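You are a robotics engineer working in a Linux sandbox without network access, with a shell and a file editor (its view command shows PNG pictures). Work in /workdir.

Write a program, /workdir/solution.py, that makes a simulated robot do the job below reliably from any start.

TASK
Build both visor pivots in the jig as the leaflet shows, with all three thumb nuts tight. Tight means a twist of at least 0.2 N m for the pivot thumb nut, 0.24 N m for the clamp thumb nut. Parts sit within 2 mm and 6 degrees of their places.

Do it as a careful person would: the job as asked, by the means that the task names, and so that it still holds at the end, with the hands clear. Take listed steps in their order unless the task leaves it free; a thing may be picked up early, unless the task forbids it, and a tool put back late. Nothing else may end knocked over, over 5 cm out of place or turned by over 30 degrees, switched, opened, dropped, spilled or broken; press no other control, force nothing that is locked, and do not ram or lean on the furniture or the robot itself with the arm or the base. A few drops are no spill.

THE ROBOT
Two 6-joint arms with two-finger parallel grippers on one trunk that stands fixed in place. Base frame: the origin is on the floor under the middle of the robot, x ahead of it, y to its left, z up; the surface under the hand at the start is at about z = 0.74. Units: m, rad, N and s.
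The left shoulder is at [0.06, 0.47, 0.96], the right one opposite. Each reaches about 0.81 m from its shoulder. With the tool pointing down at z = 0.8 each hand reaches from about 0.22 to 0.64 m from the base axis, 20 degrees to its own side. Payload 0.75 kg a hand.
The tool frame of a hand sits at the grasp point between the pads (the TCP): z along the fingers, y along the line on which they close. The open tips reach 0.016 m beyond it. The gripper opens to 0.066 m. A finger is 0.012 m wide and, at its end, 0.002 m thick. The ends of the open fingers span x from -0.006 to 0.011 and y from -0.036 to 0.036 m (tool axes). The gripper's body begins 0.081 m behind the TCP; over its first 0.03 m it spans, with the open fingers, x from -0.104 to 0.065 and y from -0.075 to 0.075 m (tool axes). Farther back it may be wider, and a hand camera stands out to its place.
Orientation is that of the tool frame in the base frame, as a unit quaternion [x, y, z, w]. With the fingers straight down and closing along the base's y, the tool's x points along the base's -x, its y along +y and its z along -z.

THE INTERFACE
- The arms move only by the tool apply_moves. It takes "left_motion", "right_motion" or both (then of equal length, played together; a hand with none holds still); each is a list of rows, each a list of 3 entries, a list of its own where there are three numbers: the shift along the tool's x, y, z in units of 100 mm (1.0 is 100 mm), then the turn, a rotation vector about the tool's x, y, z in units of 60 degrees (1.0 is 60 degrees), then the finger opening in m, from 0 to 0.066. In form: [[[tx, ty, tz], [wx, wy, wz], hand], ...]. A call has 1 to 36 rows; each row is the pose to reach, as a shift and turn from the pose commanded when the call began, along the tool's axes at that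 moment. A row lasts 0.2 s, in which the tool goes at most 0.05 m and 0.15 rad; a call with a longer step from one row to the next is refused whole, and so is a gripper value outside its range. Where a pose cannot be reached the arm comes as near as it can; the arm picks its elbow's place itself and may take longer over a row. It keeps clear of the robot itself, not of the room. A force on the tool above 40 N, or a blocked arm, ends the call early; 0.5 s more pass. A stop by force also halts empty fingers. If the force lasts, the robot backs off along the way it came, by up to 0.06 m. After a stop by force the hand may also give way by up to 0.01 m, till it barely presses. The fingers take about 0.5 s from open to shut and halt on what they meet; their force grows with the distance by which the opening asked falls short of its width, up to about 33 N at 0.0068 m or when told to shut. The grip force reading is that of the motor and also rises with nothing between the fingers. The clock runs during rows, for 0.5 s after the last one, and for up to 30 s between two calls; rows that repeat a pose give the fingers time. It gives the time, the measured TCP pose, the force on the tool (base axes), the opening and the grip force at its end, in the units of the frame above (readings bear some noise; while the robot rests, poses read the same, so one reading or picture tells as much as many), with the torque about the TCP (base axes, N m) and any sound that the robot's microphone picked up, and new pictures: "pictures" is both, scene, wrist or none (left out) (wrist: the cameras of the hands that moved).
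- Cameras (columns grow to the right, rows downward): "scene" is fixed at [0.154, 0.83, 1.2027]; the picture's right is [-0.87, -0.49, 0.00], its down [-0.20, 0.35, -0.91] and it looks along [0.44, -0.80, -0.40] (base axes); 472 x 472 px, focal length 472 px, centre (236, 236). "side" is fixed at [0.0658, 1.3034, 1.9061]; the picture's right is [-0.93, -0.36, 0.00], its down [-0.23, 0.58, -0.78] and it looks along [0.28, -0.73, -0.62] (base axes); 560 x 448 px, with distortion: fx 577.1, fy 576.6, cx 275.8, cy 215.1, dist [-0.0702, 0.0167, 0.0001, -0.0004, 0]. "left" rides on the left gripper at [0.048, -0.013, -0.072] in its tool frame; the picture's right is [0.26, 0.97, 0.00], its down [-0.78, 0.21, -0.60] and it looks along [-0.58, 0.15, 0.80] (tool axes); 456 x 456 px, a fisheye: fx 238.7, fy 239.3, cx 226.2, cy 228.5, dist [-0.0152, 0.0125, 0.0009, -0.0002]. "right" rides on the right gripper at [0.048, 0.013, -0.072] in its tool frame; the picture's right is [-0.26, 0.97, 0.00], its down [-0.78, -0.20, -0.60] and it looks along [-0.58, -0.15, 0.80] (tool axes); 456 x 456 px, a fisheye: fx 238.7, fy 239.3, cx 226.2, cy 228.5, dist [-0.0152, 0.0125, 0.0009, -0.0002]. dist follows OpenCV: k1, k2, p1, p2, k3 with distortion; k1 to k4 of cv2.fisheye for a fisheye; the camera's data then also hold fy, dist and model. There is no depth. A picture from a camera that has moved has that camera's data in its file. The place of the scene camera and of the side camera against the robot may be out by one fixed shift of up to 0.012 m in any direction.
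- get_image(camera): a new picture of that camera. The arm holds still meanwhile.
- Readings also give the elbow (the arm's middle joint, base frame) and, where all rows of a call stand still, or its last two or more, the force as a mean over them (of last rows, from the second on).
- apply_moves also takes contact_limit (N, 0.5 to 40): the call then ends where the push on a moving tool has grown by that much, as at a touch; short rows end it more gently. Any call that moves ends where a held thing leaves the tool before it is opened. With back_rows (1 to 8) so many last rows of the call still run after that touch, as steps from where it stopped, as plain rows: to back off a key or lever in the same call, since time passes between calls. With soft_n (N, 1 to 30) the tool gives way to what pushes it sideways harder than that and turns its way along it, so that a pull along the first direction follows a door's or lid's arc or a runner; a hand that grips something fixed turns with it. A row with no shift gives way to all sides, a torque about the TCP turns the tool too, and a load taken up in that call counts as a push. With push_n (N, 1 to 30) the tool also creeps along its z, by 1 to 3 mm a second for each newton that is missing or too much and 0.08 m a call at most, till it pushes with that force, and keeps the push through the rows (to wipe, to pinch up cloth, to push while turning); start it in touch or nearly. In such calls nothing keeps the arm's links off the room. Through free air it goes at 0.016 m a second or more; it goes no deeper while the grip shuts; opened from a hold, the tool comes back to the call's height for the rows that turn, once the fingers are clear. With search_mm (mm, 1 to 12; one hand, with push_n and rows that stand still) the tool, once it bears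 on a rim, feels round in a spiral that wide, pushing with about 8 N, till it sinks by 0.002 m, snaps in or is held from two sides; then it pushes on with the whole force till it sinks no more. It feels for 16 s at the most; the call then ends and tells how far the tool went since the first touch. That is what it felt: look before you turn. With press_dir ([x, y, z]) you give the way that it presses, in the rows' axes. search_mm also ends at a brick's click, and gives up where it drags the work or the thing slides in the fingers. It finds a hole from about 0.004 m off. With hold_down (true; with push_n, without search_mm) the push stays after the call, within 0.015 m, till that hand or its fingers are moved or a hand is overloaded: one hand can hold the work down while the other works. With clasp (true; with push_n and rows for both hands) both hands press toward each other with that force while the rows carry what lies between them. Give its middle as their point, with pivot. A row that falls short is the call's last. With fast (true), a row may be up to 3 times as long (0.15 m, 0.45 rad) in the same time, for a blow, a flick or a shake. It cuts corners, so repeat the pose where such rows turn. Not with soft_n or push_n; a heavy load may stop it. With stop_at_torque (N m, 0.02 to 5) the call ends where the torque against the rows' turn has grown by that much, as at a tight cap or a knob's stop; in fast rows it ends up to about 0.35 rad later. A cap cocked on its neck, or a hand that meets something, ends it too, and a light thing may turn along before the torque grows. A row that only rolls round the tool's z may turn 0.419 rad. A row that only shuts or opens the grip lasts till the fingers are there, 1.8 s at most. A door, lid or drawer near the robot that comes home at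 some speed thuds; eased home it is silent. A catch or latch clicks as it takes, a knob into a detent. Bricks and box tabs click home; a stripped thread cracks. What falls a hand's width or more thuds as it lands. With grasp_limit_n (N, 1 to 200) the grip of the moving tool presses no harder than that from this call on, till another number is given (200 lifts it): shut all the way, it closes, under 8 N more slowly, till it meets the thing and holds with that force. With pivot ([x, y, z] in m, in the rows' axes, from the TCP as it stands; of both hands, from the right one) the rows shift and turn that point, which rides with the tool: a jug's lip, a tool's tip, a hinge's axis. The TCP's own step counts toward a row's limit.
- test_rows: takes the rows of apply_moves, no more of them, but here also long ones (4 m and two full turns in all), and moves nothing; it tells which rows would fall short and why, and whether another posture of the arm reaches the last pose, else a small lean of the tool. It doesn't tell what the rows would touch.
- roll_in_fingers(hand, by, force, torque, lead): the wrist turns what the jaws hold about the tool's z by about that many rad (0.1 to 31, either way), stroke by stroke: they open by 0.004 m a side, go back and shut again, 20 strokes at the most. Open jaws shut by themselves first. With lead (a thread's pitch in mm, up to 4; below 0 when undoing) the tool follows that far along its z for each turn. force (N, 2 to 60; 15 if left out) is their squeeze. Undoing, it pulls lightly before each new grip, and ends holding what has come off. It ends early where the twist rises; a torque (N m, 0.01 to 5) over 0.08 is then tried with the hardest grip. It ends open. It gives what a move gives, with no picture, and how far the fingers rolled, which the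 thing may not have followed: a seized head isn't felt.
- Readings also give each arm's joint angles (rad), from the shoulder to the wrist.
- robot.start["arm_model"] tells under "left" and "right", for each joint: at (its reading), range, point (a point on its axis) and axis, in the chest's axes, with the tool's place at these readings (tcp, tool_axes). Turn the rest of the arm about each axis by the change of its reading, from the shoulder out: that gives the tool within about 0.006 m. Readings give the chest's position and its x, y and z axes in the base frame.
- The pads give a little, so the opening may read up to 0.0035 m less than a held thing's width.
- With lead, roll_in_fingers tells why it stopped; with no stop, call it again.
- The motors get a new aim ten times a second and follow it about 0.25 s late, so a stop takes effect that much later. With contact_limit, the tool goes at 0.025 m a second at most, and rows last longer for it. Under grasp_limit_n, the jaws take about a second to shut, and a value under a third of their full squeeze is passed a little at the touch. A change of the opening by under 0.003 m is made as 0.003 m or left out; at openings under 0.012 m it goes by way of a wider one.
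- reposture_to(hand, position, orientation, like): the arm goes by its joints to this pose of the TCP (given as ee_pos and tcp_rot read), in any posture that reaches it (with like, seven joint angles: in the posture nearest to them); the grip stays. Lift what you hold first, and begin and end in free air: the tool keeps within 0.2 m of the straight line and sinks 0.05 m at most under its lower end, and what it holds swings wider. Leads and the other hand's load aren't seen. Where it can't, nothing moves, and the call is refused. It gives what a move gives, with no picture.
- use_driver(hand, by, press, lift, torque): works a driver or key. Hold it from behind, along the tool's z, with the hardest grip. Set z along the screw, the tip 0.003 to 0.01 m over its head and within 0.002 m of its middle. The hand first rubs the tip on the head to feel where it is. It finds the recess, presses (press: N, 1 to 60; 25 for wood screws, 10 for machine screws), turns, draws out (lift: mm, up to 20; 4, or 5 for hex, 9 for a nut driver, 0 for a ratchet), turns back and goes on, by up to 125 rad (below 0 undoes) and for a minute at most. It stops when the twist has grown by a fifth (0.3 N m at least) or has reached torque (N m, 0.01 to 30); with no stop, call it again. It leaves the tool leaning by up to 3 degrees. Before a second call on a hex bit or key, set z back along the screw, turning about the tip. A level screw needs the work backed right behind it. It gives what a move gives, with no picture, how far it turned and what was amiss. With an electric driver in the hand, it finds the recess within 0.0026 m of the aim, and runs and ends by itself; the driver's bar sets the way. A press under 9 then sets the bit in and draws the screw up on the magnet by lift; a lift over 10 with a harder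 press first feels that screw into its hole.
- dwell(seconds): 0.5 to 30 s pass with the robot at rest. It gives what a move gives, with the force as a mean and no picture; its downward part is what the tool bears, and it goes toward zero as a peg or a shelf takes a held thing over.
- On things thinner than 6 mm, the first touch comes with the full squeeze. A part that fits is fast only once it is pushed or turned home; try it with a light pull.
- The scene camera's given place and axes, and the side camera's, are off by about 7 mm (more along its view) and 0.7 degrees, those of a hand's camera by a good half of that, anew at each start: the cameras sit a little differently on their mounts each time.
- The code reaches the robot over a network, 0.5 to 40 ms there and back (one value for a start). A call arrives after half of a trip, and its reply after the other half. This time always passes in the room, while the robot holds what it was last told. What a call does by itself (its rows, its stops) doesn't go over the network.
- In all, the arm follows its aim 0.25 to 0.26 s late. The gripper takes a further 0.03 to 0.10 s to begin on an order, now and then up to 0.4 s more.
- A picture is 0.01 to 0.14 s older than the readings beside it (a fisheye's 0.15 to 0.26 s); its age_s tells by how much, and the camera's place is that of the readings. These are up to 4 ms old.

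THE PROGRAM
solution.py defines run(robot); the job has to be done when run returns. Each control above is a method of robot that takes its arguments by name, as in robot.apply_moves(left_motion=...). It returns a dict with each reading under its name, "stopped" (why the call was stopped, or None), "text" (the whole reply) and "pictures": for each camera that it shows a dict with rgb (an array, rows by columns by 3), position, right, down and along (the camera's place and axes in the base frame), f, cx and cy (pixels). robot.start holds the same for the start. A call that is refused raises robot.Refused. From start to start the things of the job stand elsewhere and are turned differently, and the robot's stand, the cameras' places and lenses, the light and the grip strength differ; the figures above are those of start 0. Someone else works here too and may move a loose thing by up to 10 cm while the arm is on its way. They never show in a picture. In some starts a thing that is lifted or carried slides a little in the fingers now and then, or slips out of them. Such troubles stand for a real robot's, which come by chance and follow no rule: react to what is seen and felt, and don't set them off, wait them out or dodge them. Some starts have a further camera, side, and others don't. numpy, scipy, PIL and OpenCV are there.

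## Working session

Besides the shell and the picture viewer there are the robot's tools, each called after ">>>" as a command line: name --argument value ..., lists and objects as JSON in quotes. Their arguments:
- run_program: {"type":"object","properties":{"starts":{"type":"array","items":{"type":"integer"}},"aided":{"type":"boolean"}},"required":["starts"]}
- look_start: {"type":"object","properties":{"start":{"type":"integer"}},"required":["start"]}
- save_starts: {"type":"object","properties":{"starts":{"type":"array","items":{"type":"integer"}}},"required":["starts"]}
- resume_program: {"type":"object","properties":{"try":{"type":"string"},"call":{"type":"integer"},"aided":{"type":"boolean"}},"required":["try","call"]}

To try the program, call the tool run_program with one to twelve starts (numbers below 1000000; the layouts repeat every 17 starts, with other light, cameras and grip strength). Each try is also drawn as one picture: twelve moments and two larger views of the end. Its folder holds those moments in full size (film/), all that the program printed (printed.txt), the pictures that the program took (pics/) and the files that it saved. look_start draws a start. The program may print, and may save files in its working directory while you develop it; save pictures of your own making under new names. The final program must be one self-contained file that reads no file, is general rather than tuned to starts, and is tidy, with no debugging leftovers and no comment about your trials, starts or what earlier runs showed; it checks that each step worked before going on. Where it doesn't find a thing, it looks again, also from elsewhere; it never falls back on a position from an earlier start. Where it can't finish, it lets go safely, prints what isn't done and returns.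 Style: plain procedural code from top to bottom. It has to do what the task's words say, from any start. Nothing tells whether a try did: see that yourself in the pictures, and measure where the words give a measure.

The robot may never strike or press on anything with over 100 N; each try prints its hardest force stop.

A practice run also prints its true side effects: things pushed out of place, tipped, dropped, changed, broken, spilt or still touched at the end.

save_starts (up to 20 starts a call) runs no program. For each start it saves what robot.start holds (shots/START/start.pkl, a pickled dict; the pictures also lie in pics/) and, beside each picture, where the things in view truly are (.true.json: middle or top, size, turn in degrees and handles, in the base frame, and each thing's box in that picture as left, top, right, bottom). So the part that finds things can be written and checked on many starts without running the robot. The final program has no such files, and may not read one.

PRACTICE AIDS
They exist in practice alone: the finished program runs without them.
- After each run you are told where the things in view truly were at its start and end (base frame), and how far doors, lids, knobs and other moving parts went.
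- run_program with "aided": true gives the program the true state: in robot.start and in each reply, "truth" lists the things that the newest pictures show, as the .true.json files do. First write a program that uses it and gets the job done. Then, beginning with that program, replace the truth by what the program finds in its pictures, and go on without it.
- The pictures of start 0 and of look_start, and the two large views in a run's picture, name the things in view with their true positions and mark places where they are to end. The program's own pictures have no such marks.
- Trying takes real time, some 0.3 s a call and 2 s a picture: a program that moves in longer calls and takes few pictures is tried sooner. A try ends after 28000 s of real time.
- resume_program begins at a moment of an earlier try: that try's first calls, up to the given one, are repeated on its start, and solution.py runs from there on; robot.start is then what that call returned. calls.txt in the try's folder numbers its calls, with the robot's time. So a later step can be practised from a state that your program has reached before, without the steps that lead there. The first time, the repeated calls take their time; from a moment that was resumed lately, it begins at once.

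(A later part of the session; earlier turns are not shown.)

```bash
cd /workdir; cat src/c_cam.py
```

```text
# ---------------------------------------------------------------- shapes

def circle(x, y, radius, count=20):
    angles = (np.arange(count) + 0.5) * 2 * np.pi / count
    return np.c_[np.cos(angles), np.sin(angles)] * radius / np.cos(np.pi / count) + [x, y]


def box(x0, x1, y0, y1):
    return np.array([[x1, y1], [x0, y1], [x0, y0], [x1, y0]], float)


def rounded(corners, radius):
    corners, points = np.array(corners, float), []
    for before, corner, after in zip(np.roll(corners, 1, 0), corners, np.roll(corners, -1, 0)):
        a, b = unit(corner - before), unit(after - corner)
        bend = np.arccos(a @ b)
        centre = corner - a * radius * np.tan(bend / 2) + radius * np.array([-a[1], a[0]])
        angles = np.arctan2(-a[0], a[1]) + bend * np.linspace(0, 1, 5)
        points += list(centre + radius * np.c_[np.cos(angles), np.sin(angles)])
    return np.array(points)


def solid(corners):
    """A convex body as its planes: rows (n, d) with n.p + d <= 0 inside."""
    return np.unique(ConvexHull(corners).equations.round(5), axis=0)


def depth_in(planes, points):
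    """How far points lie inside a convex body (below zero: outside)."""
    return -(points @ planes[:, :3].T + planes[:, 3]).max(-1)


def blocked(planes, points, eye):
    """Which of the sight lines from points to the eye pass through a convex body."""
    room = -(points @ planes[:, :3].T + planes[:, 3] + 0.15)
    rate = (eye - points) @ planes[:, :3].T
    t = room / np.where(abs(rate) < 1e-9, 1e-9, rate)
    return np.where(rate < 0, t, 0).max(1).clip(0) < np.where(rate >= 0, t, 1).min(1).clip(None, 1)


def prism(outline, bottom, top, weights=(1, 1, 0.5), tint=(0, 0, 0)):
    """An upright convex body, the weights of its top, upright and bottom edges, and the colour that sets it off."""
    return outline, bottom, top, weights, tint


def shape(prisms, holes=(), spacing=1.5, **facts):
    """A thing made of prisms, with holes (x, y, radius) through the first.

    Each point on its edges is a row: place, tangent, the normals of its two faces, weight, whether it shows only
    on the outline, and tint."""
    corners = [np.r_[np.c_[o, np.full(len(o), z0)], np.c_[o, np.full(len(o), z1)]] for o, z0, z1, _, _ in prisms]
    solids, up, rows = [solid(c) for c in corners], np.array([0, 0, 1.0]), []
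    for outline, z0, z1, weights, tint in prisms:
        ring = np.c_[outline, np.zeros(len(outline))]
        sides = np.roll(ring, -1, 0) - ring
        outward = np.cross(unit(sides), up)
        for j, (corner, side) in enumerate(zip(ring, sides)):
            count = max(1, round(norm(side) / spacing))
            for k in (np.arange(count) + 0.5) / count:
                rows.append(np.r_[corner + side * k + up * z1, unit(side), outward[j], up, weights[0], 0, tint])
                rows.append(np.r_[corner + side * k + up * z0, unit(side), outward[j], -up, weights[2], 0, tint])
            for z in np.arange(z0 + 1, z1, spacing):
                rows.append(np.r_[corner + up * z, up, outward[j], outward[j - 1], weights[1],
                                  outward[j] @ outward[j - 1] > 0.75, tint])
    rows = np.array([row for row in rows if row[12] > 0])
    for planes in solids:
        for sign in (0.3, -0.3):
            rows = rows[depth_in(planes, rows[:, :3] + sign * unit(rows[:, 6:9] - rows[:, 9:12])) < 0.15]
    for x, y, radius in holes:
        for rim in circle(0, 0, 1, 14):
            rim = unit(np.r_[rim, 0])
            for z, face in ((prisms[0][2], up), (prisms[0][1], -up)):
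                rows = np.r_[rows, [np.r_[[x, y, z] + rim * radius, np.cross(rim, up), face, face, 1.5, np.zeros(4)]]]
    corners = np.concatenate(corners)
    return dict(facts, solids=solids, edges=rows, corners=corners, hull=solid(corners), height=prisms[0][2],
                middle=(corners.min(0) + corners.max(0)) / 2 * [1, 1, 0] + up * prisms[0][2] / 2,
                size=norm(np.ptp(corners[:, :2], axis=0)) / 2 / (1.414 if facts.get('round') else 1))


def joined(things):
    """One rigid shape made of several (kind, pose, weight)."""
    edges, solids = [], []
    for kind, T, weight in things:
        rows = SHAPES[kind]['edges'].copy()
        rows[:, 12] *= weight
        rows[:, :12] = (rows[:, :12].reshape(-1, 3) @ T[:3, :3].T).reshape(-1, 12)
        rows[:, :3] += T[:3, 3]
        edges.append(rows)
        solids += [planes @ inv(T) for planes in SHAPES[kind]['solids']]
    return dict(edges=np.concatenate(edges), solids=solids)


def post(x, y, radius, bottom, top, weights=(1, 1, 0.5), tint=(0, 0, 0)):
    return prism(circle(x, y, radius, 12), bottom, top, weights, tint)


LIGHT, DARK, BRASS = (1, 1, 1), (-1, -1, -1), (1, 0.5, -1.5)
RED, ORANGE, YELLOW, TEAL, BLUE = (2, -1, -1), (2, 0, -2), (1, 1, -2), (-2, 1, 1), (-2, 0, 2)
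DECK = 19.0            # height of the jig's top
DOWELS = (37, -21, 2.8), (98, 2, 2.3)
PINS = (30, -16, 2.95), (50, -16, 1.9), (32, 2, 1.9), (47, 16, 2.4)
BODY = rounded([(60, 25), (-24, 28), (-24, -28), (60, -25)], 8)
SHAPES = dict(
    jig=shape([prism(box(-130, 130, -49.7, 49.7), 3, DECK, (1, 1, 0.3)), post(0, 0, 3.8, DECK, 43, (0.7, 0.7, 0.3))]
              + [post(x * side, y * side, radius, DECK, DECK + 6, (0.6, 0.6, 0.3), BRASS)
                 for x, y, radius in DOWELS for side in (1, -1)], spacing=3),
    plate=shape([prism(BODY, 0, 8, (1, 1, 1), DARK), prism(rounded(box(-44, -18, -10, 10), 3), 0, 8, tint=DARK),
                 post(0, 0, 6, 8, 17.5, (1, 0, 0), LIGHT), post(0, 0, 3, 17.5, 37, (0.7, 0.6, 0), LIGHT),
                 post(-17, 21, 3.4, 8, 18, (0.2, 0.2, 0), DARK), post(56, 0, 3.4, 8, 18, (0.1, 0.2, 0), DARK),
                 post(56, 0, 2, 18, 24, (0.6, 0.2, 0), LIGHT), prism(box(23, 34.5, 23.5, 25.6), 8, 12, (0, 0, 0))]
                + [post(x, y, radius, 8, 16, (1, 0, 0), LIGHT) for x, y, radius in PINS], spacing=2),
    clamp=shape([prism(circle(0, 0, 15.4, 48), 0, 16, tint=YELLOW)], [(0, 0, 4.5)], round=True),
    pawl=shape([prism(np.array([(6.7, 5.9), (-20.4, 5.9), (-33.3, 2), (-33.3, -2), (-20.4, -5.9), (6.7, -5.9)]), 0, 9,
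                      tint=ORANGE)], [(0, 0, 2.86)], spacing=1.2),
    buffer=shape([prism(circle(0, 0, 6.25, 28), 0, 9, tint=BLUE)], [(0, 0, 2.4)], round=True),
    catch=shape([prism(box(-8, 48, -6, 6), 0, 9, tint=RED), prism(box(36, 48, -6, 6), 9, 16, tint=RED)],
                [(0, 0, 3.2), (20, 0, 2.3)]),
    wheel=shape([prism(circle(0, 0, 17.8, 54), 0, 9)], [(0, 0, 6.35)], round=True),
    cover=shape([prism(BODY, 0, 8, tint=TEAL)], [(0, 0, 3.5), (56, 0, 2.35)], spacing=2),
    nut=shape([prism(circle(0, 0, 12.2, 44), 0, 11)], [(0, 0, 3.4)], round=True),
    board=shape([prism(box(-125, 125, -120, 120), 0, 8)], spacing=5))

# One finger, on the side of +y with its pad at y = 0: the blade and its root.
FINGER = [np.array([(x, y, z) for z, xs, ys in levels for x in xs for y in ys]) for levels in (
    [(TIP, (-0.7, 9), (0, 2.5)), (-38, (-20, 20), (5, 26))],
    [(-36, (-19, 20), (4, 28)), (-50, (-24, 29), (5, 42)), (-75, (-45, 20), (5, 60))])]


def fingertips():
    """The edges of the wide open fingers that stand out against the table."""
    rows, toward = [], np.array([0.5, 0, -0.87])
    for side in (1, -1):
        for a, b, out, count in (((9, 2.5, TIP), (14.3, 13.2, -10), (0.2, 0.2, 0.1), 20),
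                                 ((9, 0, TIP), (-0.7, 0, TIP), (0, -0.2, 0), 12),
                                 ((-0.7, 0, TIP), (-9.8, 2.5, -10), (0, -0.2, 0), 20)):
            a, b = (np.add(end, [0, OPEN / 2, 0]) * [1, side, 1] for end in (a, b))
            out = np.multiply(out, [1, side, 1])
            rows += [np.r_[a + (b - a) * k, unit(b - a), out + toward, out - toward, 1, 0, DARK]
                     for k in np.linspace(0.15, 0.9, count)]
    return dict(edges=np.array(rows), solids=[])


SHAPES['fingers'] = fingertips()


# ---------------------------------------------------------------- cameras

def picture_pose(picture):
    T = shift(*1000 * np.array(picture['position']))
    T[:3, :3] = Rotation.from_matrix(np.transpose([picture['right'], picture['down'], picture['along']])).as_matrix()
    return T


def take_view(hand):
    """The picture of this hand in the last reply, with all that is needed to place it."""
    if state['reply']['stopped'] or hand not in (state['reply'].get('pictures') or ()):
        set_fingers(hand, arms[hand]['opening'], pictures='wrist')
    picture = state['reply']['pictures'][hand]
    lens = picture['f'], picture.get('fy', picture['f']), picture['cx'], picture['cy'], np.array(picture['dist'])
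    return dict(hand=hand, rgb=np.array(picture['rgb']), lens=lens, q=read_joints(hand), gap=gap_of(hand))


def look_from(hand, goal):
    travel(hand, goal, rest=1, pictures='wrist')
    return take_view(hand)


def mount(hand, errors=None):
    errors = arms[hand]['errors'] if errors is None else errors
    return shift(*errors[6:9]) @ arms[hand]['mount'] @ turn(*errors[9:])


def view_tool(view):
    """Where the tool was. A view without joint angles is taken in the tool's own frame."""
    return np.eye(4) if view['q'] is None else forward(view['hand'], view['q'] + arms[view['hand']]['errors'][:6])


def camera(view):
    return view_tool(view) @ mount(view['hand'])


def project(view, points):
    """Pixels of points that are given in the camera's frame."""
    fx, fy, cx, cy, k = view['lens']
    r = np.maximum(np.hypot(points[..., 0], points[..., 1]), 1e-9)
    angle = np.arctan2(r, points[..., 2])
    scale = angle * np.polyval([k[3], k[2], k[1], k[0], 1], np.minimum(angle, 1.4) ** 2) / r
    return np.stack([fx * points[..., 0] * scale + cx, fy * points[..., 1] * scale + cy], -1)


def rays(view, pixels):
    """Directions, in the camera's frame, in which pixels look."""
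    fx, fy, cx, cy, k = view['lens']
    xy = (np.asarray(pixels, float) - [cx, cy]) / [fx, fy]
    bent = angle = np.maximum(norm(xy), 1e-9)
    for _ in range(4):
        angle = bent / np.polyval([k[3], k[2], k[1], k[0], 1], angle ** 2)
    return np.concatenate([xy * (np.sin(angle) / bent)[..., None], np.cos(angle)[..., None]], -1)


def on_level(view, pixels, z):
    """Where pixels see the level z."""
    C = camera(view)
    directions = rays(view, pixels) @ C[:3, :3].T
    return C[:3, 3] + directions * ((z - C[2, 3]) / np.minimum(directions[..., 2:], -0.02))


def prepare(view):
    """Adds to a view which of its pixels see past the hand, and the strength and direction of its edges."""
    if 'free' in view:
        return view
    rows, columns = view['rgb'].shape[:2]
    pixels = np.stack(np.meshgrid(np.arange(0.5, columns, 2), np.arange(0.5, rows, 2)), -1)
    M = mount(view['hand'])
    far = apply(M, 200 * rays(view, pixels.reshape(-1, 2)))
    hidden = (far[:, 2] < M[2, 3] + 35) | (norm(pixels - view['lens'][2:4]).ravel() > 250)
    for side in (1, -1):
        for piece in FINGER:
            hidden |= blocked(solid((piece + [0, view['gap'] / 2, 0]) * [1, side, 1]), far, M[:3, 3])
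    hidden = np.pad(hidden.reshape(pixels.shape[:2])[1:-1, 1:-1], 1, constant_values=True).astype(np.uint8)
    hidden = cv2.resize(hidden, (columns, rows), interpolation=cv2.INTER_NEAREST)
    view['free'] = cv2.dilate(hidden, cv2.getStructuringElement(cv2.MORPH_ELLIPSE, (7, 7))) == 0
    view['sharp'] = cv2.GaussianBlur(view['rgb'].astype(np.float32), (0, 0), 0.6)
    view['grain'] = edge_grain(view['sharp']) * view['free'][..., None]
    return view


def edge_grain(image):
    """For each pixel, (cos, sin) of twice the direction across its edge, as long as the edge is clear (0 to 1)."""
    image = cv2.GaussianBlur(image, (0, 0), 0.7)
    level = cv2.GaussianBlur(image.mean(2), (0, 0), 3)[..., None] + 25
    gx, gy = (cv2.Sobel(image, -1, *d) / 8 / level for d in ((1, 0), (0, 1)))
    grain = np.dstack([(gx * gx - gy * gy).sum(2), (2 * gx * gy).sum(2)])
    return grain / (norm(grain)[..., None] + 0.04 ** 2)


def sample(image, pixels, how=cv2.INTER_LINEAR):
    pixels = pixels.astype(np.float32)
    return cv2.remap(image, pixels[..., 0], pixels[..., 1], how)


def is_free(view, pixels):
    rows, columns = view['free'].shape
    return view['free'][pixels[..., 1].clip(0, rows - 1).astype(int), pixels[..., 0].clip(0, columns - 1).astype(int)]


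# ---------------------------------------------------------------- fitting shapes to pictures

def visible_edges(kind, T, view, others=(), C=None):
    """The rows of a shape's edges that a view shows, each tint turned into the fall in colour across its edge:
    from the thing to what lies behind it, or from a top to the darker wall under it."""
    C = camera(view) if C is None else C
    eye, rows = apply(inv(T), C[:3, 3]), SHAPES[kind]['edges']
    first, second = (((eye - rows[:, :3]) * rows[:, k:k + 3]).sum(1) > 0 for k in (6, 9))
    one, two = ((np.cross(rows[:, 3:6], rows[:, :3] - eye) * rows[:, k:k + 3]).sum(1, keepdims=True) for k in (6, 9))
    fall = np.where((first != second)[:, None], np.sign(one + two) * rows[:, 14:],
                    np.sign(one - two) * (rows[:, 11:12] > 0.9))
    rows = np.c_[rows[:, :14], fall][np.where(rows[:, 13] > 0, first != second, first | second)]
    for other, U in [(kind, T)] * (len(SHAPES[kind]['solids']) > 1) + list(others):
        points, eye = apply(inv(U) @ T, rows[:, :3]), apply(inv(U), C[:3, 3])
        rows = rows[~np.any([blocked(planes, points, eye) for planes in SHAPES[other]['solids']], 0)]
    return rows


def in_picture(rows, view, U):
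    """Pixels of edge points and the directions across their edges; U is the shape's pose to the camera."""
    pixels = project(view, apply(U, rows[:, :3]))
    along = unit(project(view, apply(U, rows[:, :3] + 0.1 * rows[:, 3:6])) - pixels)
    return pixels, np.c_[along[:, 1], -along[:, 0]]


def slide(kind, poses, view, radius, others=(), blur=1.0, level=True):
    """Slides each pose over the picture to where its edges match best: at its own height if level, else by turning
    it about the camera. Gives (score, pose), the best first."""
    grain = cv2.GaussianBlur(prepare(view)['grain'], (0, 0), blur)
    line = np.arange(-radius, radius + 0.1, max(1.0, blur))
    offsets = np.stack(np.meshgrid(line, line), -1).reshape(-1, 2)
    C, found = camera(view), []
    for T in poses:
        rows = visible_edges(kind, T, view, others, C)
        if len(rows) < 8:
            continue
        pixels, n = in_picture(rows, view, inv(C) @ T)
        wanted = np.c_[n[:, 0] ** 2 - n[:, 1] ** 2, 2 * n[:, 0] * n[:, 1]] * rows[:, 12:13]
        scores = np.einsum('pok,pk->o', sample(grain, pixels[:, None] + offsets), wanted) / rows[:, 12].sum()
        middle = np.median(pixels, 0).clip(0, view['free'].shape[::-1])
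        a, b = rays(view, [middle, middle + offsets[scores.argmax()]])
        if level:
            a, b = np.array([a, b]) @ C[:3, :3].T
            drop = apply(T, rows[:, :3])[:, 2].mean() - C[2, 3]
            found.append((scores.max(), shift(*(b / b[2] - a / a[2]) * drop) @ T))
        else:
            found.append((scores.max(), C @ turn(*np.cross(a, b)) @ inv(C) @ T))
    return sorted(found, key=lambda pair: -pair[0])


def find_edges(rows, view, U, reach):
    """For each edge point: its direction across, the pixel of the edge found within reach, and how clear that is."""
    pixels, n = in_picture(rows, view, U)
    line = np.arange(-reach - 1, reach + 1.01, 0.25)
    across = pixels[:, None] + line[:, None] * n[:, None]
    colours = sum(sample(view['sharp'], across + k * n[:, None, ::-1] * [1, -1], cv2.INTER_CUBIC) for k in (-0.6, 0.6))
    rise = (colours[:, 4:] - colours[:, :-4]) / (colours.mean((1, 2), keepdims=True) + 50)
    strength = norm(rise) * np.where((rise * rows[:, None, 14:]).sum(2) > 0, 0.35, 1)
    line, middle = line[3:-3], strength[:, 1:-1]
    merit = np.sqrt(middle) * (middle >= strength[:, 2:]) * (middle >= strength[:, :-2])
    merit = merit * np.exp(-0.5 * (line / reach) ** 2)
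    best, each = merit.argmax(1), np.arange(len(rows))
    a, b, c = (strength[each, best + k] for k in range(3))
    found = pixels + n * (line[best] + 0.25 * (0.5 * (a - c) / np.minimum(a - 2 * b + c, -1e-9)).clip(-1, 1))[:, None]
    free = is_free(view, pixels)
    return n, found, (merit.max(1) > 0) * free * b * b / (b * b + 0.045 ** 2), free


def fit(kind, T, views, spread, others=(), prior=None, reaches=(3, 2, 2, 1.5)):
    """Fits a shape's pose to the edges in views. spread: how far the pose may lie from prior, along its own axes.
    Each view after the first may be shifted a little against it.

    Gives the pose, a score from 0 to 1, the share of its edges in sight, and the information on the pose."""
    prior = T if prior is None else prior
    cameras = [camera(prepare(view)) for view in views]
    shifts = np.zeros((len(views), 3))
    firmness = np.diag(1 / np.square(np.r_[spread, [0.001] * 3, [0.8] * (3 * len(views) - 3)]))
    for reach in reaches:
        matches = []
        for k, (view, C) in enumerate(zip(views, cameras)):
            rows = visible_edges(kind, T, view, others, C)
            if len(rows):
                matches.append((k, view, rows) + find_edges(rows, view, inv(C) @ T @ shift(*shifts[k]), reach))
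        for _ in range(3):
            information, pull, sums = 0 * firmness, np.zeros(len(firmness)), np.full(3, 1e-6)
            for k, view, rows, n, found, clear, free in matches:
                U = inv(cameras[k]) @ T @ shift(*shifts[k])
                pixels = project(view, apply(U, rows[:, :3]))
                miss = ((found - pixels) * n).sum(1)
                G = 100 * ((project(view, apply(U, rows[:, :3] + 0.01 * np.eye(3)[:, None])) - pixels) * n).sum(2).T
                J = np.c_[G, np.cross(rows[:, :3], G), np.kron(np.eye(len(views))[k], G)]
                weight = rows[:, 12] * clear / (1 + (miss / (0.35 * reach)) ** 2) ** 2
                information += J.T @ (J * weight[:, None])
                pull += J.T @ (weight * miss)
                sums += rows[:, 12] @ np.c_[clear * np.exp(-miss ** 2), free, np.ones(len(rows))]
            d = np.linalg.solve(information + firmness, pull - firmness @ np.r_[unstep(inv(prior) @ T), shifts.ravel()])
            T, shifts = T @ step(d[:6]), shifts + d[6:].reshape(-1, 3)
    return dict(pose=T, score=sums[0] / max(sums[1], 15), seen=sums[1] / sums[2], information=information[:6, :6])
```

```bash
cd /workdir; cat src/d_find.py; cat w/dbg.py
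```

```text
# ---------------------------------------------------------------- the table from above

BOARDS_APART = 610.0
HUES = dict(catch=31, pawl=63, clamp=85, cover=-147, buffer=-117)      # degrees, as colours_of measures them


def grid_of(cell):
    """The places of the cells of a map of the table: rows along x, columns along y."""
    return np.stack(np.meshgrid(np.arange(150, 740, cell), np.arange(-650, 750, cell), indexing='ij'), -1)


def from_above(views, points, feature):
    """The mean over all views of a feature of the table as it looks from above, the steepest views counting most."""
    total, weight = 0, 0.02
    for view in views:
        C = camera(prepare(view))
        white = np.percentile([other['rgb'][100:300:4, 130:330:4] for other in views if other['hand'] == view['hand']],
                              60, axis=(0, 1, 2))
        pixels = project(view, apply(inv(C), points))
        steep = (((C[2, 3] - points[..., 2]) / norm(points - C[:3, 3]) - 0.45) / 0.45).clip(0, 1)
        seen = (cv2.erode(is_free(view, pixels).astype(np.uint8), np.ones((7, 7))) * steep ** 3)[..., None]
        total = total + feature(sample(view['sharp'], pixels) * np.float32(150 / white)) * seen.astype(np.float32)
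        weight = weight + seen
    return (total / weight).astype(np.float32)


def colours_of(image):
    """Lightness, redness and yellowness against the table."""
    red, green, blue = np.moveaxis(np.log((image + 6) / 156), -1, 0)
    return (red + green + blue) / 3, red - green, (red + green - 2 * blue) * 0.578


def outline_match(kind, grain, cell, yaw=0.0):
    """How well the edges of a shape's top match a grain image from above, for each place of its origin."""
    rows = SHAPES[kind]['edges']
    rows = rows[(rows[:, 11] > 0.5) & (abs(rows[:, 2] - SHAPES[kind]['height']) < 0.1)]
    places, along = (apply(turn(z=yaw), rows[:, k:k + 3]) for k in (0, 3))
    half = int(abs(places[:, :2]).max() / cell) + 2
    kernel = np.zeros((2 * half + 1, 2 * half + 1, 2), np.float32)
    wanted = np.c_[along[:, 0] ** 2 - along[:, 1] ** 2, -2 * along[:, 0] * along[:, 1]]
    np.add.at(kernel, tuple(np.round(places[:, :2] / cell + half).astype(int).T), wanted * rows[:, 12:13])
    return sum(cv2.filter2D(grain[..., k], -1, kernel[..., k], borderType=cv2.BORDER_CONSTANT)
               for k in (0, 1)) / rows[:, 12].sum()


def area_match(kind, image, cell, yaw, rim):
    """By how much an image from above is higher inside a shape than on a rim round it, for each place of its middle."""
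    half = int((SHAPES[kind]['size'] + rim) / cell) + 2
    corners = apply(turn(z=yaw), SHAPES[kind]['corners'] - SHAPES[kind]['middle'])[:, 1::-1] / cell + half
    inside = np.zeros((2 * half + 1,) * 2, np.uint8)
    cv2.fillConvexPoly(inside, cv2.convexHull(np.round(corners * 16).astype(np.int32)), 1, shift=4)
    around = cv2.dilate(inside, np.ones((3, 3)), iterations=round(rim / cell)) - inside
    return cv2.filter2D(image, -1, inside / inside.sum() - around / around.sum(), borderType=cv2.BORDER_CONSTANT)


def fixture_map(views):
    """The table from above: the grain of its edges, and how yellow its pale surfaces are."""
    def feature(image):
        _, red, yellow = colours_of(image)
        return np.dstack([edge_grain(image), (yellow / 0.08).clip(-1, 1) * (np.hypot(red, yellow) < 0.3)])

    points = np.insert(grid_of(2.5), 2, TABLE + 10, axis=-1)
    return cv2.GaussianBlur(from_above(views, points, feature), (0, 0), 1.5)


def best_place(kind, image, yaws, yellower, middle, leeway):
    """The pose, within leeway of middle, in which a board or the jig best matches a fixture map."""
    points = grid_of(2.5)
    scores = np.array([outline_match(kind, image, 2.5, yaw) + yellower * area_match(kind, image[..., 2], 2.5, yaw, 25)
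                       for yaw in yaws])
    k, i, j = np.unravel_index(np.where((abs(points - middle) < leeway).all(-1), scores, -9).argmax(), scores.shape)
    return flat(*points[i, j], TABLE, yaws[k])


def find_fixtures(views):
    """Rough poses of the jig and of the two boards to either side of it: the left board and the jig are bluer than
    the table, the right board is yellower. Also finds the table's front edge."""
    image, slants = fixture_map(views), np.radians(np.arange(-24, 25, 3))
    left = best_place('board', image, slants, -1, (450, 360), (120, 200))
    right = best_place('board', image, slants, 1, left[:2, 3] - (0, BOARDS_APART), 80)
    middle = (left + right)[:2, 3] / 2
    xs, ys = grid_of(2.5)[:, 0, 0], grid_of(2.5)[0, :, 1]
    across = np.percentile(-image[:, abs(ys - middle[1]) < 300, 0], 40, axis=1)
    state['front'] = xs[np.where(abs(middle[0] - xs - 197) < 42, across, -9).argmax()]
    jig = best_place('jig', image, np.radians(np.arange(0, 180, 3)), -0.7, middle, (190, 170))
    return dict(left=left, right=right, jig=jig)


def find_parts(views):
    """Rough poses of all parts that are still to be fitted: by their colours, and wheels and pivot nuts by their
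    rims and dark holes or, where they lean, by edges that run all ways."""
    def feature(image):
        light, red, yellow = colours_of(image)
        vivid, grain = np.hypot(red, yellow), cv2.blur(edge_grain(image), (2, 2))
        maps = [(vivid > 0.45) * (abs(wrap(np.arctan2(yellow, red) - np.radians(hue))) < 0.2) for hue in HUES.values()]
        maps.append(((-light - 0.35) / 0.3).clip(0, 1) * (vivid < 0.35))
        grey = cv2.blur(np.float32((vivid < 0.3) & (light > -1)), (15, 15)) ** 2
        all_ways = (cv2.blur(norm(grain), (21, 21)) - norm(cv2.blur(grain, (21, 21)))) * ~on_jig
        radius = norm(np.mgrid[-14:15, -14:15].T) * cell
        for kind, hole, share in (('wheel', 6.35, 0), ('nut', 3.4, 0.6)):
            inside, disc = radius < hole - 0.5, (radius > hole + 1.5) & (radius < SHAPES[kind]['size'] - 2)
            darker = (cv2.filter2D(light, -1, disc / disc.sum() - inside / inside.sum()) / 0.6).clip(0, 1)
            match = outline_match(kind, grain, cell) + 0.6 * darker
            maps.append((cv2.dilate(match, np.ones((5, 5))) + share * all_ways) * grey)
        return np.dstack(maps).astype(np.float32)

    cell, things, parts = 1.25, state['things'], []
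    x, y = np.moveaxis(grid_of(cell), -1, 0)
    on_jig = (abs(apply(inv(things['jig']), np.dstack([x, y, x * 0]))[..., :2]) < (135, 55)).all(-1)
    points = np.dstack([x, y, TABLE + 12 + 20 * on_jig])
    zone = (abs(x - state['front'] - 195) < 187) & (y < things['left'][1, 3] + 150) & (y > things['right'][1, 3] - 260)
    maps = cv2.GaussianBlur(from_above(views, points, feature), (0, 0), 1) * zone[..., None]
    for kind, image in zip(list(HUES) + ['plate', 'wheel', 'nut'], np.moveaxis(maps, -1, 0)):
        yaws = [0] if SHAPES[kind].get('round') else np.radians(np.arange(0, 360 if kind == 'plate' else 180, 12))
        grey = kind in ('wheel', 'nut')
        scores = np.array([image if grey else area_match(kind, image, cell, yaw, 8) for yaw in yaws])
        known = [(other, things['jig'] @ T) for other, T in state['built']] + [(p['kind'], p['pose']) for p in parts]
        for other, T in known:
            if other == kind or grey and other in ('wheel', 'clamp'):
                scores *= norm((points - apply(T, SHAPES[other]['middle']))[..., :2]) > SHAPES[other]['size'] / 2 + 12
        for part in state['mistaken']:
            scores *= 1 - 0.4 * (part['kind'] == kind) * (norm((points - middle_of(part))[..., :2]) < 20)
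        for _ in range(sum(job[0] == kind for job in STEPS[len(state['built']):])):
            k, i, j = np.unravel_index(scores.argmax(), scores.shape)
            note('found', kind, points[i, j], round(float(scores.max()), 2))  #D
            if scores[k, i, j] > 0.1:
                pose = flat(*points[i, j] - [0, 0, 8], yaws[k]) @ shift(*-SHAPES[kind]['middle'][:2])
                parts.append(dict(kind=kind, pose=pose, flat=False))
            scores *= norm(points - points[i, j]) > min(2 * SHAPES[kind]['size'], 50)
        note('  next', kind, round(float(scores.max()), 2))  #D
    return parts


# ---------------------------------------------------------------- calibration

def find_mount(hand, views):
    """Sets the camera's place on the hand by the fingertips, which stand still in all its views."""
    mean = np.mean([view['rgb'] for view in views], 0).astype(np.float32)
    view = dict(views[0], q=None, sharp=mean, grain=edge_grain(mean), free=np.ones(mean.shape[:2], bool))
    line = range(-16, 17, 4)
    starts = slide('fingers', [shift(x, y, z) for x in line for y in line for z in line], view, 6, blur=2, level=False)[:12]
    result = max((fit('fingers', start, [view], [8, 8, 8, 0.004, 0.004, 0.004], prior=np.eye(4), reaches=(5, 3, 2, 2))
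                  for _, start in starts), key=lambda r: r['score'])
    note('mount', hand, unstep(result['pose']) * [1, 1, 1, 1e3, 1e3, 1e3], round(result['score'], 2))  #D
    if result['score'] < 0.6:
        raise Trouble('the %s camera does not show the fingertips' % hand)
    arms[hand]['mount'] = inv(result['pose']) @ arms[hand]['mount']


def sighting(name, view, result):
    """A fitted pose as a measurement between camera and thing, weighted with the arm's own scatter."""
    U = inv(result['pose']) @ camera(view)
    carry = np.block([[U[:3, :3], np.cross(U[:3, 3], U[:3, :3].T).T], [np.zeros((3, 3)), U[:3, :3]]])
    scatter = carry @ np.diag([0.35] * 3 + [0.0015] * 3) ** 2 @ carry.T
    firmness = result['information'] @ np.linalg.inv(np.eye(6) + scatter @ result['information'])
    values, vectors = np.linalg.eigh((firmness + firmness.T) / 2)
    return dict(name=name, hand=view['hand'], q=view['q'], U=U, weight=(vectors * np.sqrt(values.clip(0))).T)


def adjust(sightings, things):
    """Finds the errors of both arms, and the poses of things that lie flat, that explain all sightings."""
    names = list(things)
    usual = np.tile([0.04] * 6 + [0.5] * 3 + [0.005] * 3, 2)

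    def placed(x):
        return {name: things[name] @ flat(d[0], d[1], 0, d[2]) for name, d in zip(names, x[24:].reshape(-1, 3))}

    def misses(x, poses, s):
        errors = x[12 * HANDS.index(s['hand']):][:12]
        C = forward(s['hand'], s['q'] + errors[:6]) @ mount(s['hand'], errors)
        return s['weight'] @ pose_gap(s['U'] @ inv(C) @ poses[s['name']], np.eye(4))

    x = np.r_[arms['left']['errors'], arms['right']['errors'], np.zeros(3 * len(names))]
    scale = np.r_[usual, [50, 50, 0.2] * len(names)]
    for tolerance in (30, 8, 4, 3):
        trials = [x + 1e-4 * d for d in np.diag(scale)]
        poses, moved = placed(x), [placed(t) for t in trials]
        H, g = np.eye(len(x)), x / scale
        for s in sightings:
            used = np.r_[12 * HANDS.index(s['hand']) + np.arange(12), 24 + 3 * names.index(s['name']) + np.arange(3)]
            r = misses(x, poses, s)
            J = np.transpose([misses(trials[k], moved[k], s) - r for k in used]) / 1e-4
            s['miss'] = norm(r)
            trust = 1 / (1 + (s['miss'] / tolerance) ** 2)
            H[np.ix_(used, used)] += trust * J.T @ J
            g[used] += trust * J.T @ r
        x = x - scale * np.linalg.solve(H, g)
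    arms['left']['errors'], arms['right']['errors'] = x[:12], x[12:24]
    things.update(placed(x))


def sight(name, kind, T, view, radius):
    """Looks for a large thing in one view, up to radius pixels from where it is expected."""
    rows = visible_edges(kind, T, prepare(view))
    if is_free(view, in_picture(rows, view, inv(camera(view)) @ T)[0]).mean() < 0.45 \
            or norm(camera(view)[:3, 3] - T[:3, 3]) > 340:
        return []
    starts = [T]
    if radius:
        starts = [T @ turn(z=a) for a in np.array([-1, 0, 1]) * radius / 600]
        T = slide(kind, starts, view, radius, blur=1 + radius / 18, level=False)[0][1]
        starts = [T @ shift(x, 0, z) for x in (-radius / 3, 0, radius / 3) for z in (-radius / 4, 0, radius / 4)]
        starts = [pose for _, pose in slide(kind, starts, view, 6, blur=2, level=False)[:4]]
    results = [fit(kind, start, [view], [12, 12, 12, 0.05, 0.05, 0.05], reaches=(5, 3, 2, 1.5)[0 if radius else 1:])
               for start in starts]
    result = max(results, key=lambda r: r['score'])
    return [dict(sighting(name, view, result), score=result['score'])] if result['score'] > 0.3 else []


def calibrate(views, things):
    """Learns the arms' and cameras' errors from views of the jig and the boards, and corrects their poses."""
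    for radius in (36, 10, 0):
        sightings = [s for view in views for name, T in things.items()
                     for s in sight(name, 'jig' if name == 'jig' else 'board', T, view, radius)]
        adjust(sightings, things)
    note('calibration', len(sightings), np.array([s['miss'] for s in sightings]))  #D
    for hand in HANDS:  #D
        note(hand, arms[hand]['errors'] * np.repeat([1e3, 1e3, 1, 1e3], 3))  #D
    return sightings
import sys,re
r=sys.argv[1];a=int(sys.argv[2]) if len(sys.argv)>2 else 0;b=int(sys.argv[3]) if len(sys.argv)>3 else 99999
skip=sys.argv[4] if len(sys.argv)>4 else 'found|next|again|arrive|risen'
pend='';last=0
for l in open('/workdir/runs/%s/dbg.txt'%r):
    m=re.match(r'\[(\d+) (\d+)s\] *(.*)',l)
    if not m: 
        if a<=last<=b: print(l.rstrip()[:150])
        continue
    c=last=int(m[1]);t=re.sub(r'\s+',' ',m[3]).replace('[ ','[').replace(' ]',']').replace('-0. ','0 ').replace('. ',' ').replace('.]',']')
    if not a<=c<=b or re.match(skip,t): continue
    if t.startswith(('in hand','work')) and 'full' not in skip:
        v=[float(x) for x in re.search(r'\[(.*?)\]',t)[1].split()];rest=t.split(']')[1].split()
        big=max(map(abs,v[:3]))>1.0 or max(map(abs,v[3:]))>25 or float(rest[0])<0.55
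        pend+=' {%s%s %s}'%(t[0],'['+' '.join('%g'%x for x in v[:3])+' | '+' '.join('%.0f'%x for x in v[3:])+']' if big else '',rest[0][1:]);continue
    if t.startswith('peck'):
        p=re.findall(r'\[(.*?)\]',t);t='p%s aim[%s] miss[%s] tilt[%s] Fz%s'%(t.split()[1],p[0],p[1],' '.join('%.0f'%float(x) for x in p[2].split()[:2]),p[3].split()[2])
    if t.startswith('> '): t=t[:110]
    print(('%d %ss '%(c,m[2]) if t.startswith(('=','MIS','exam','lay','pull')) else '%d '%c)+t+pend);pend=''
```

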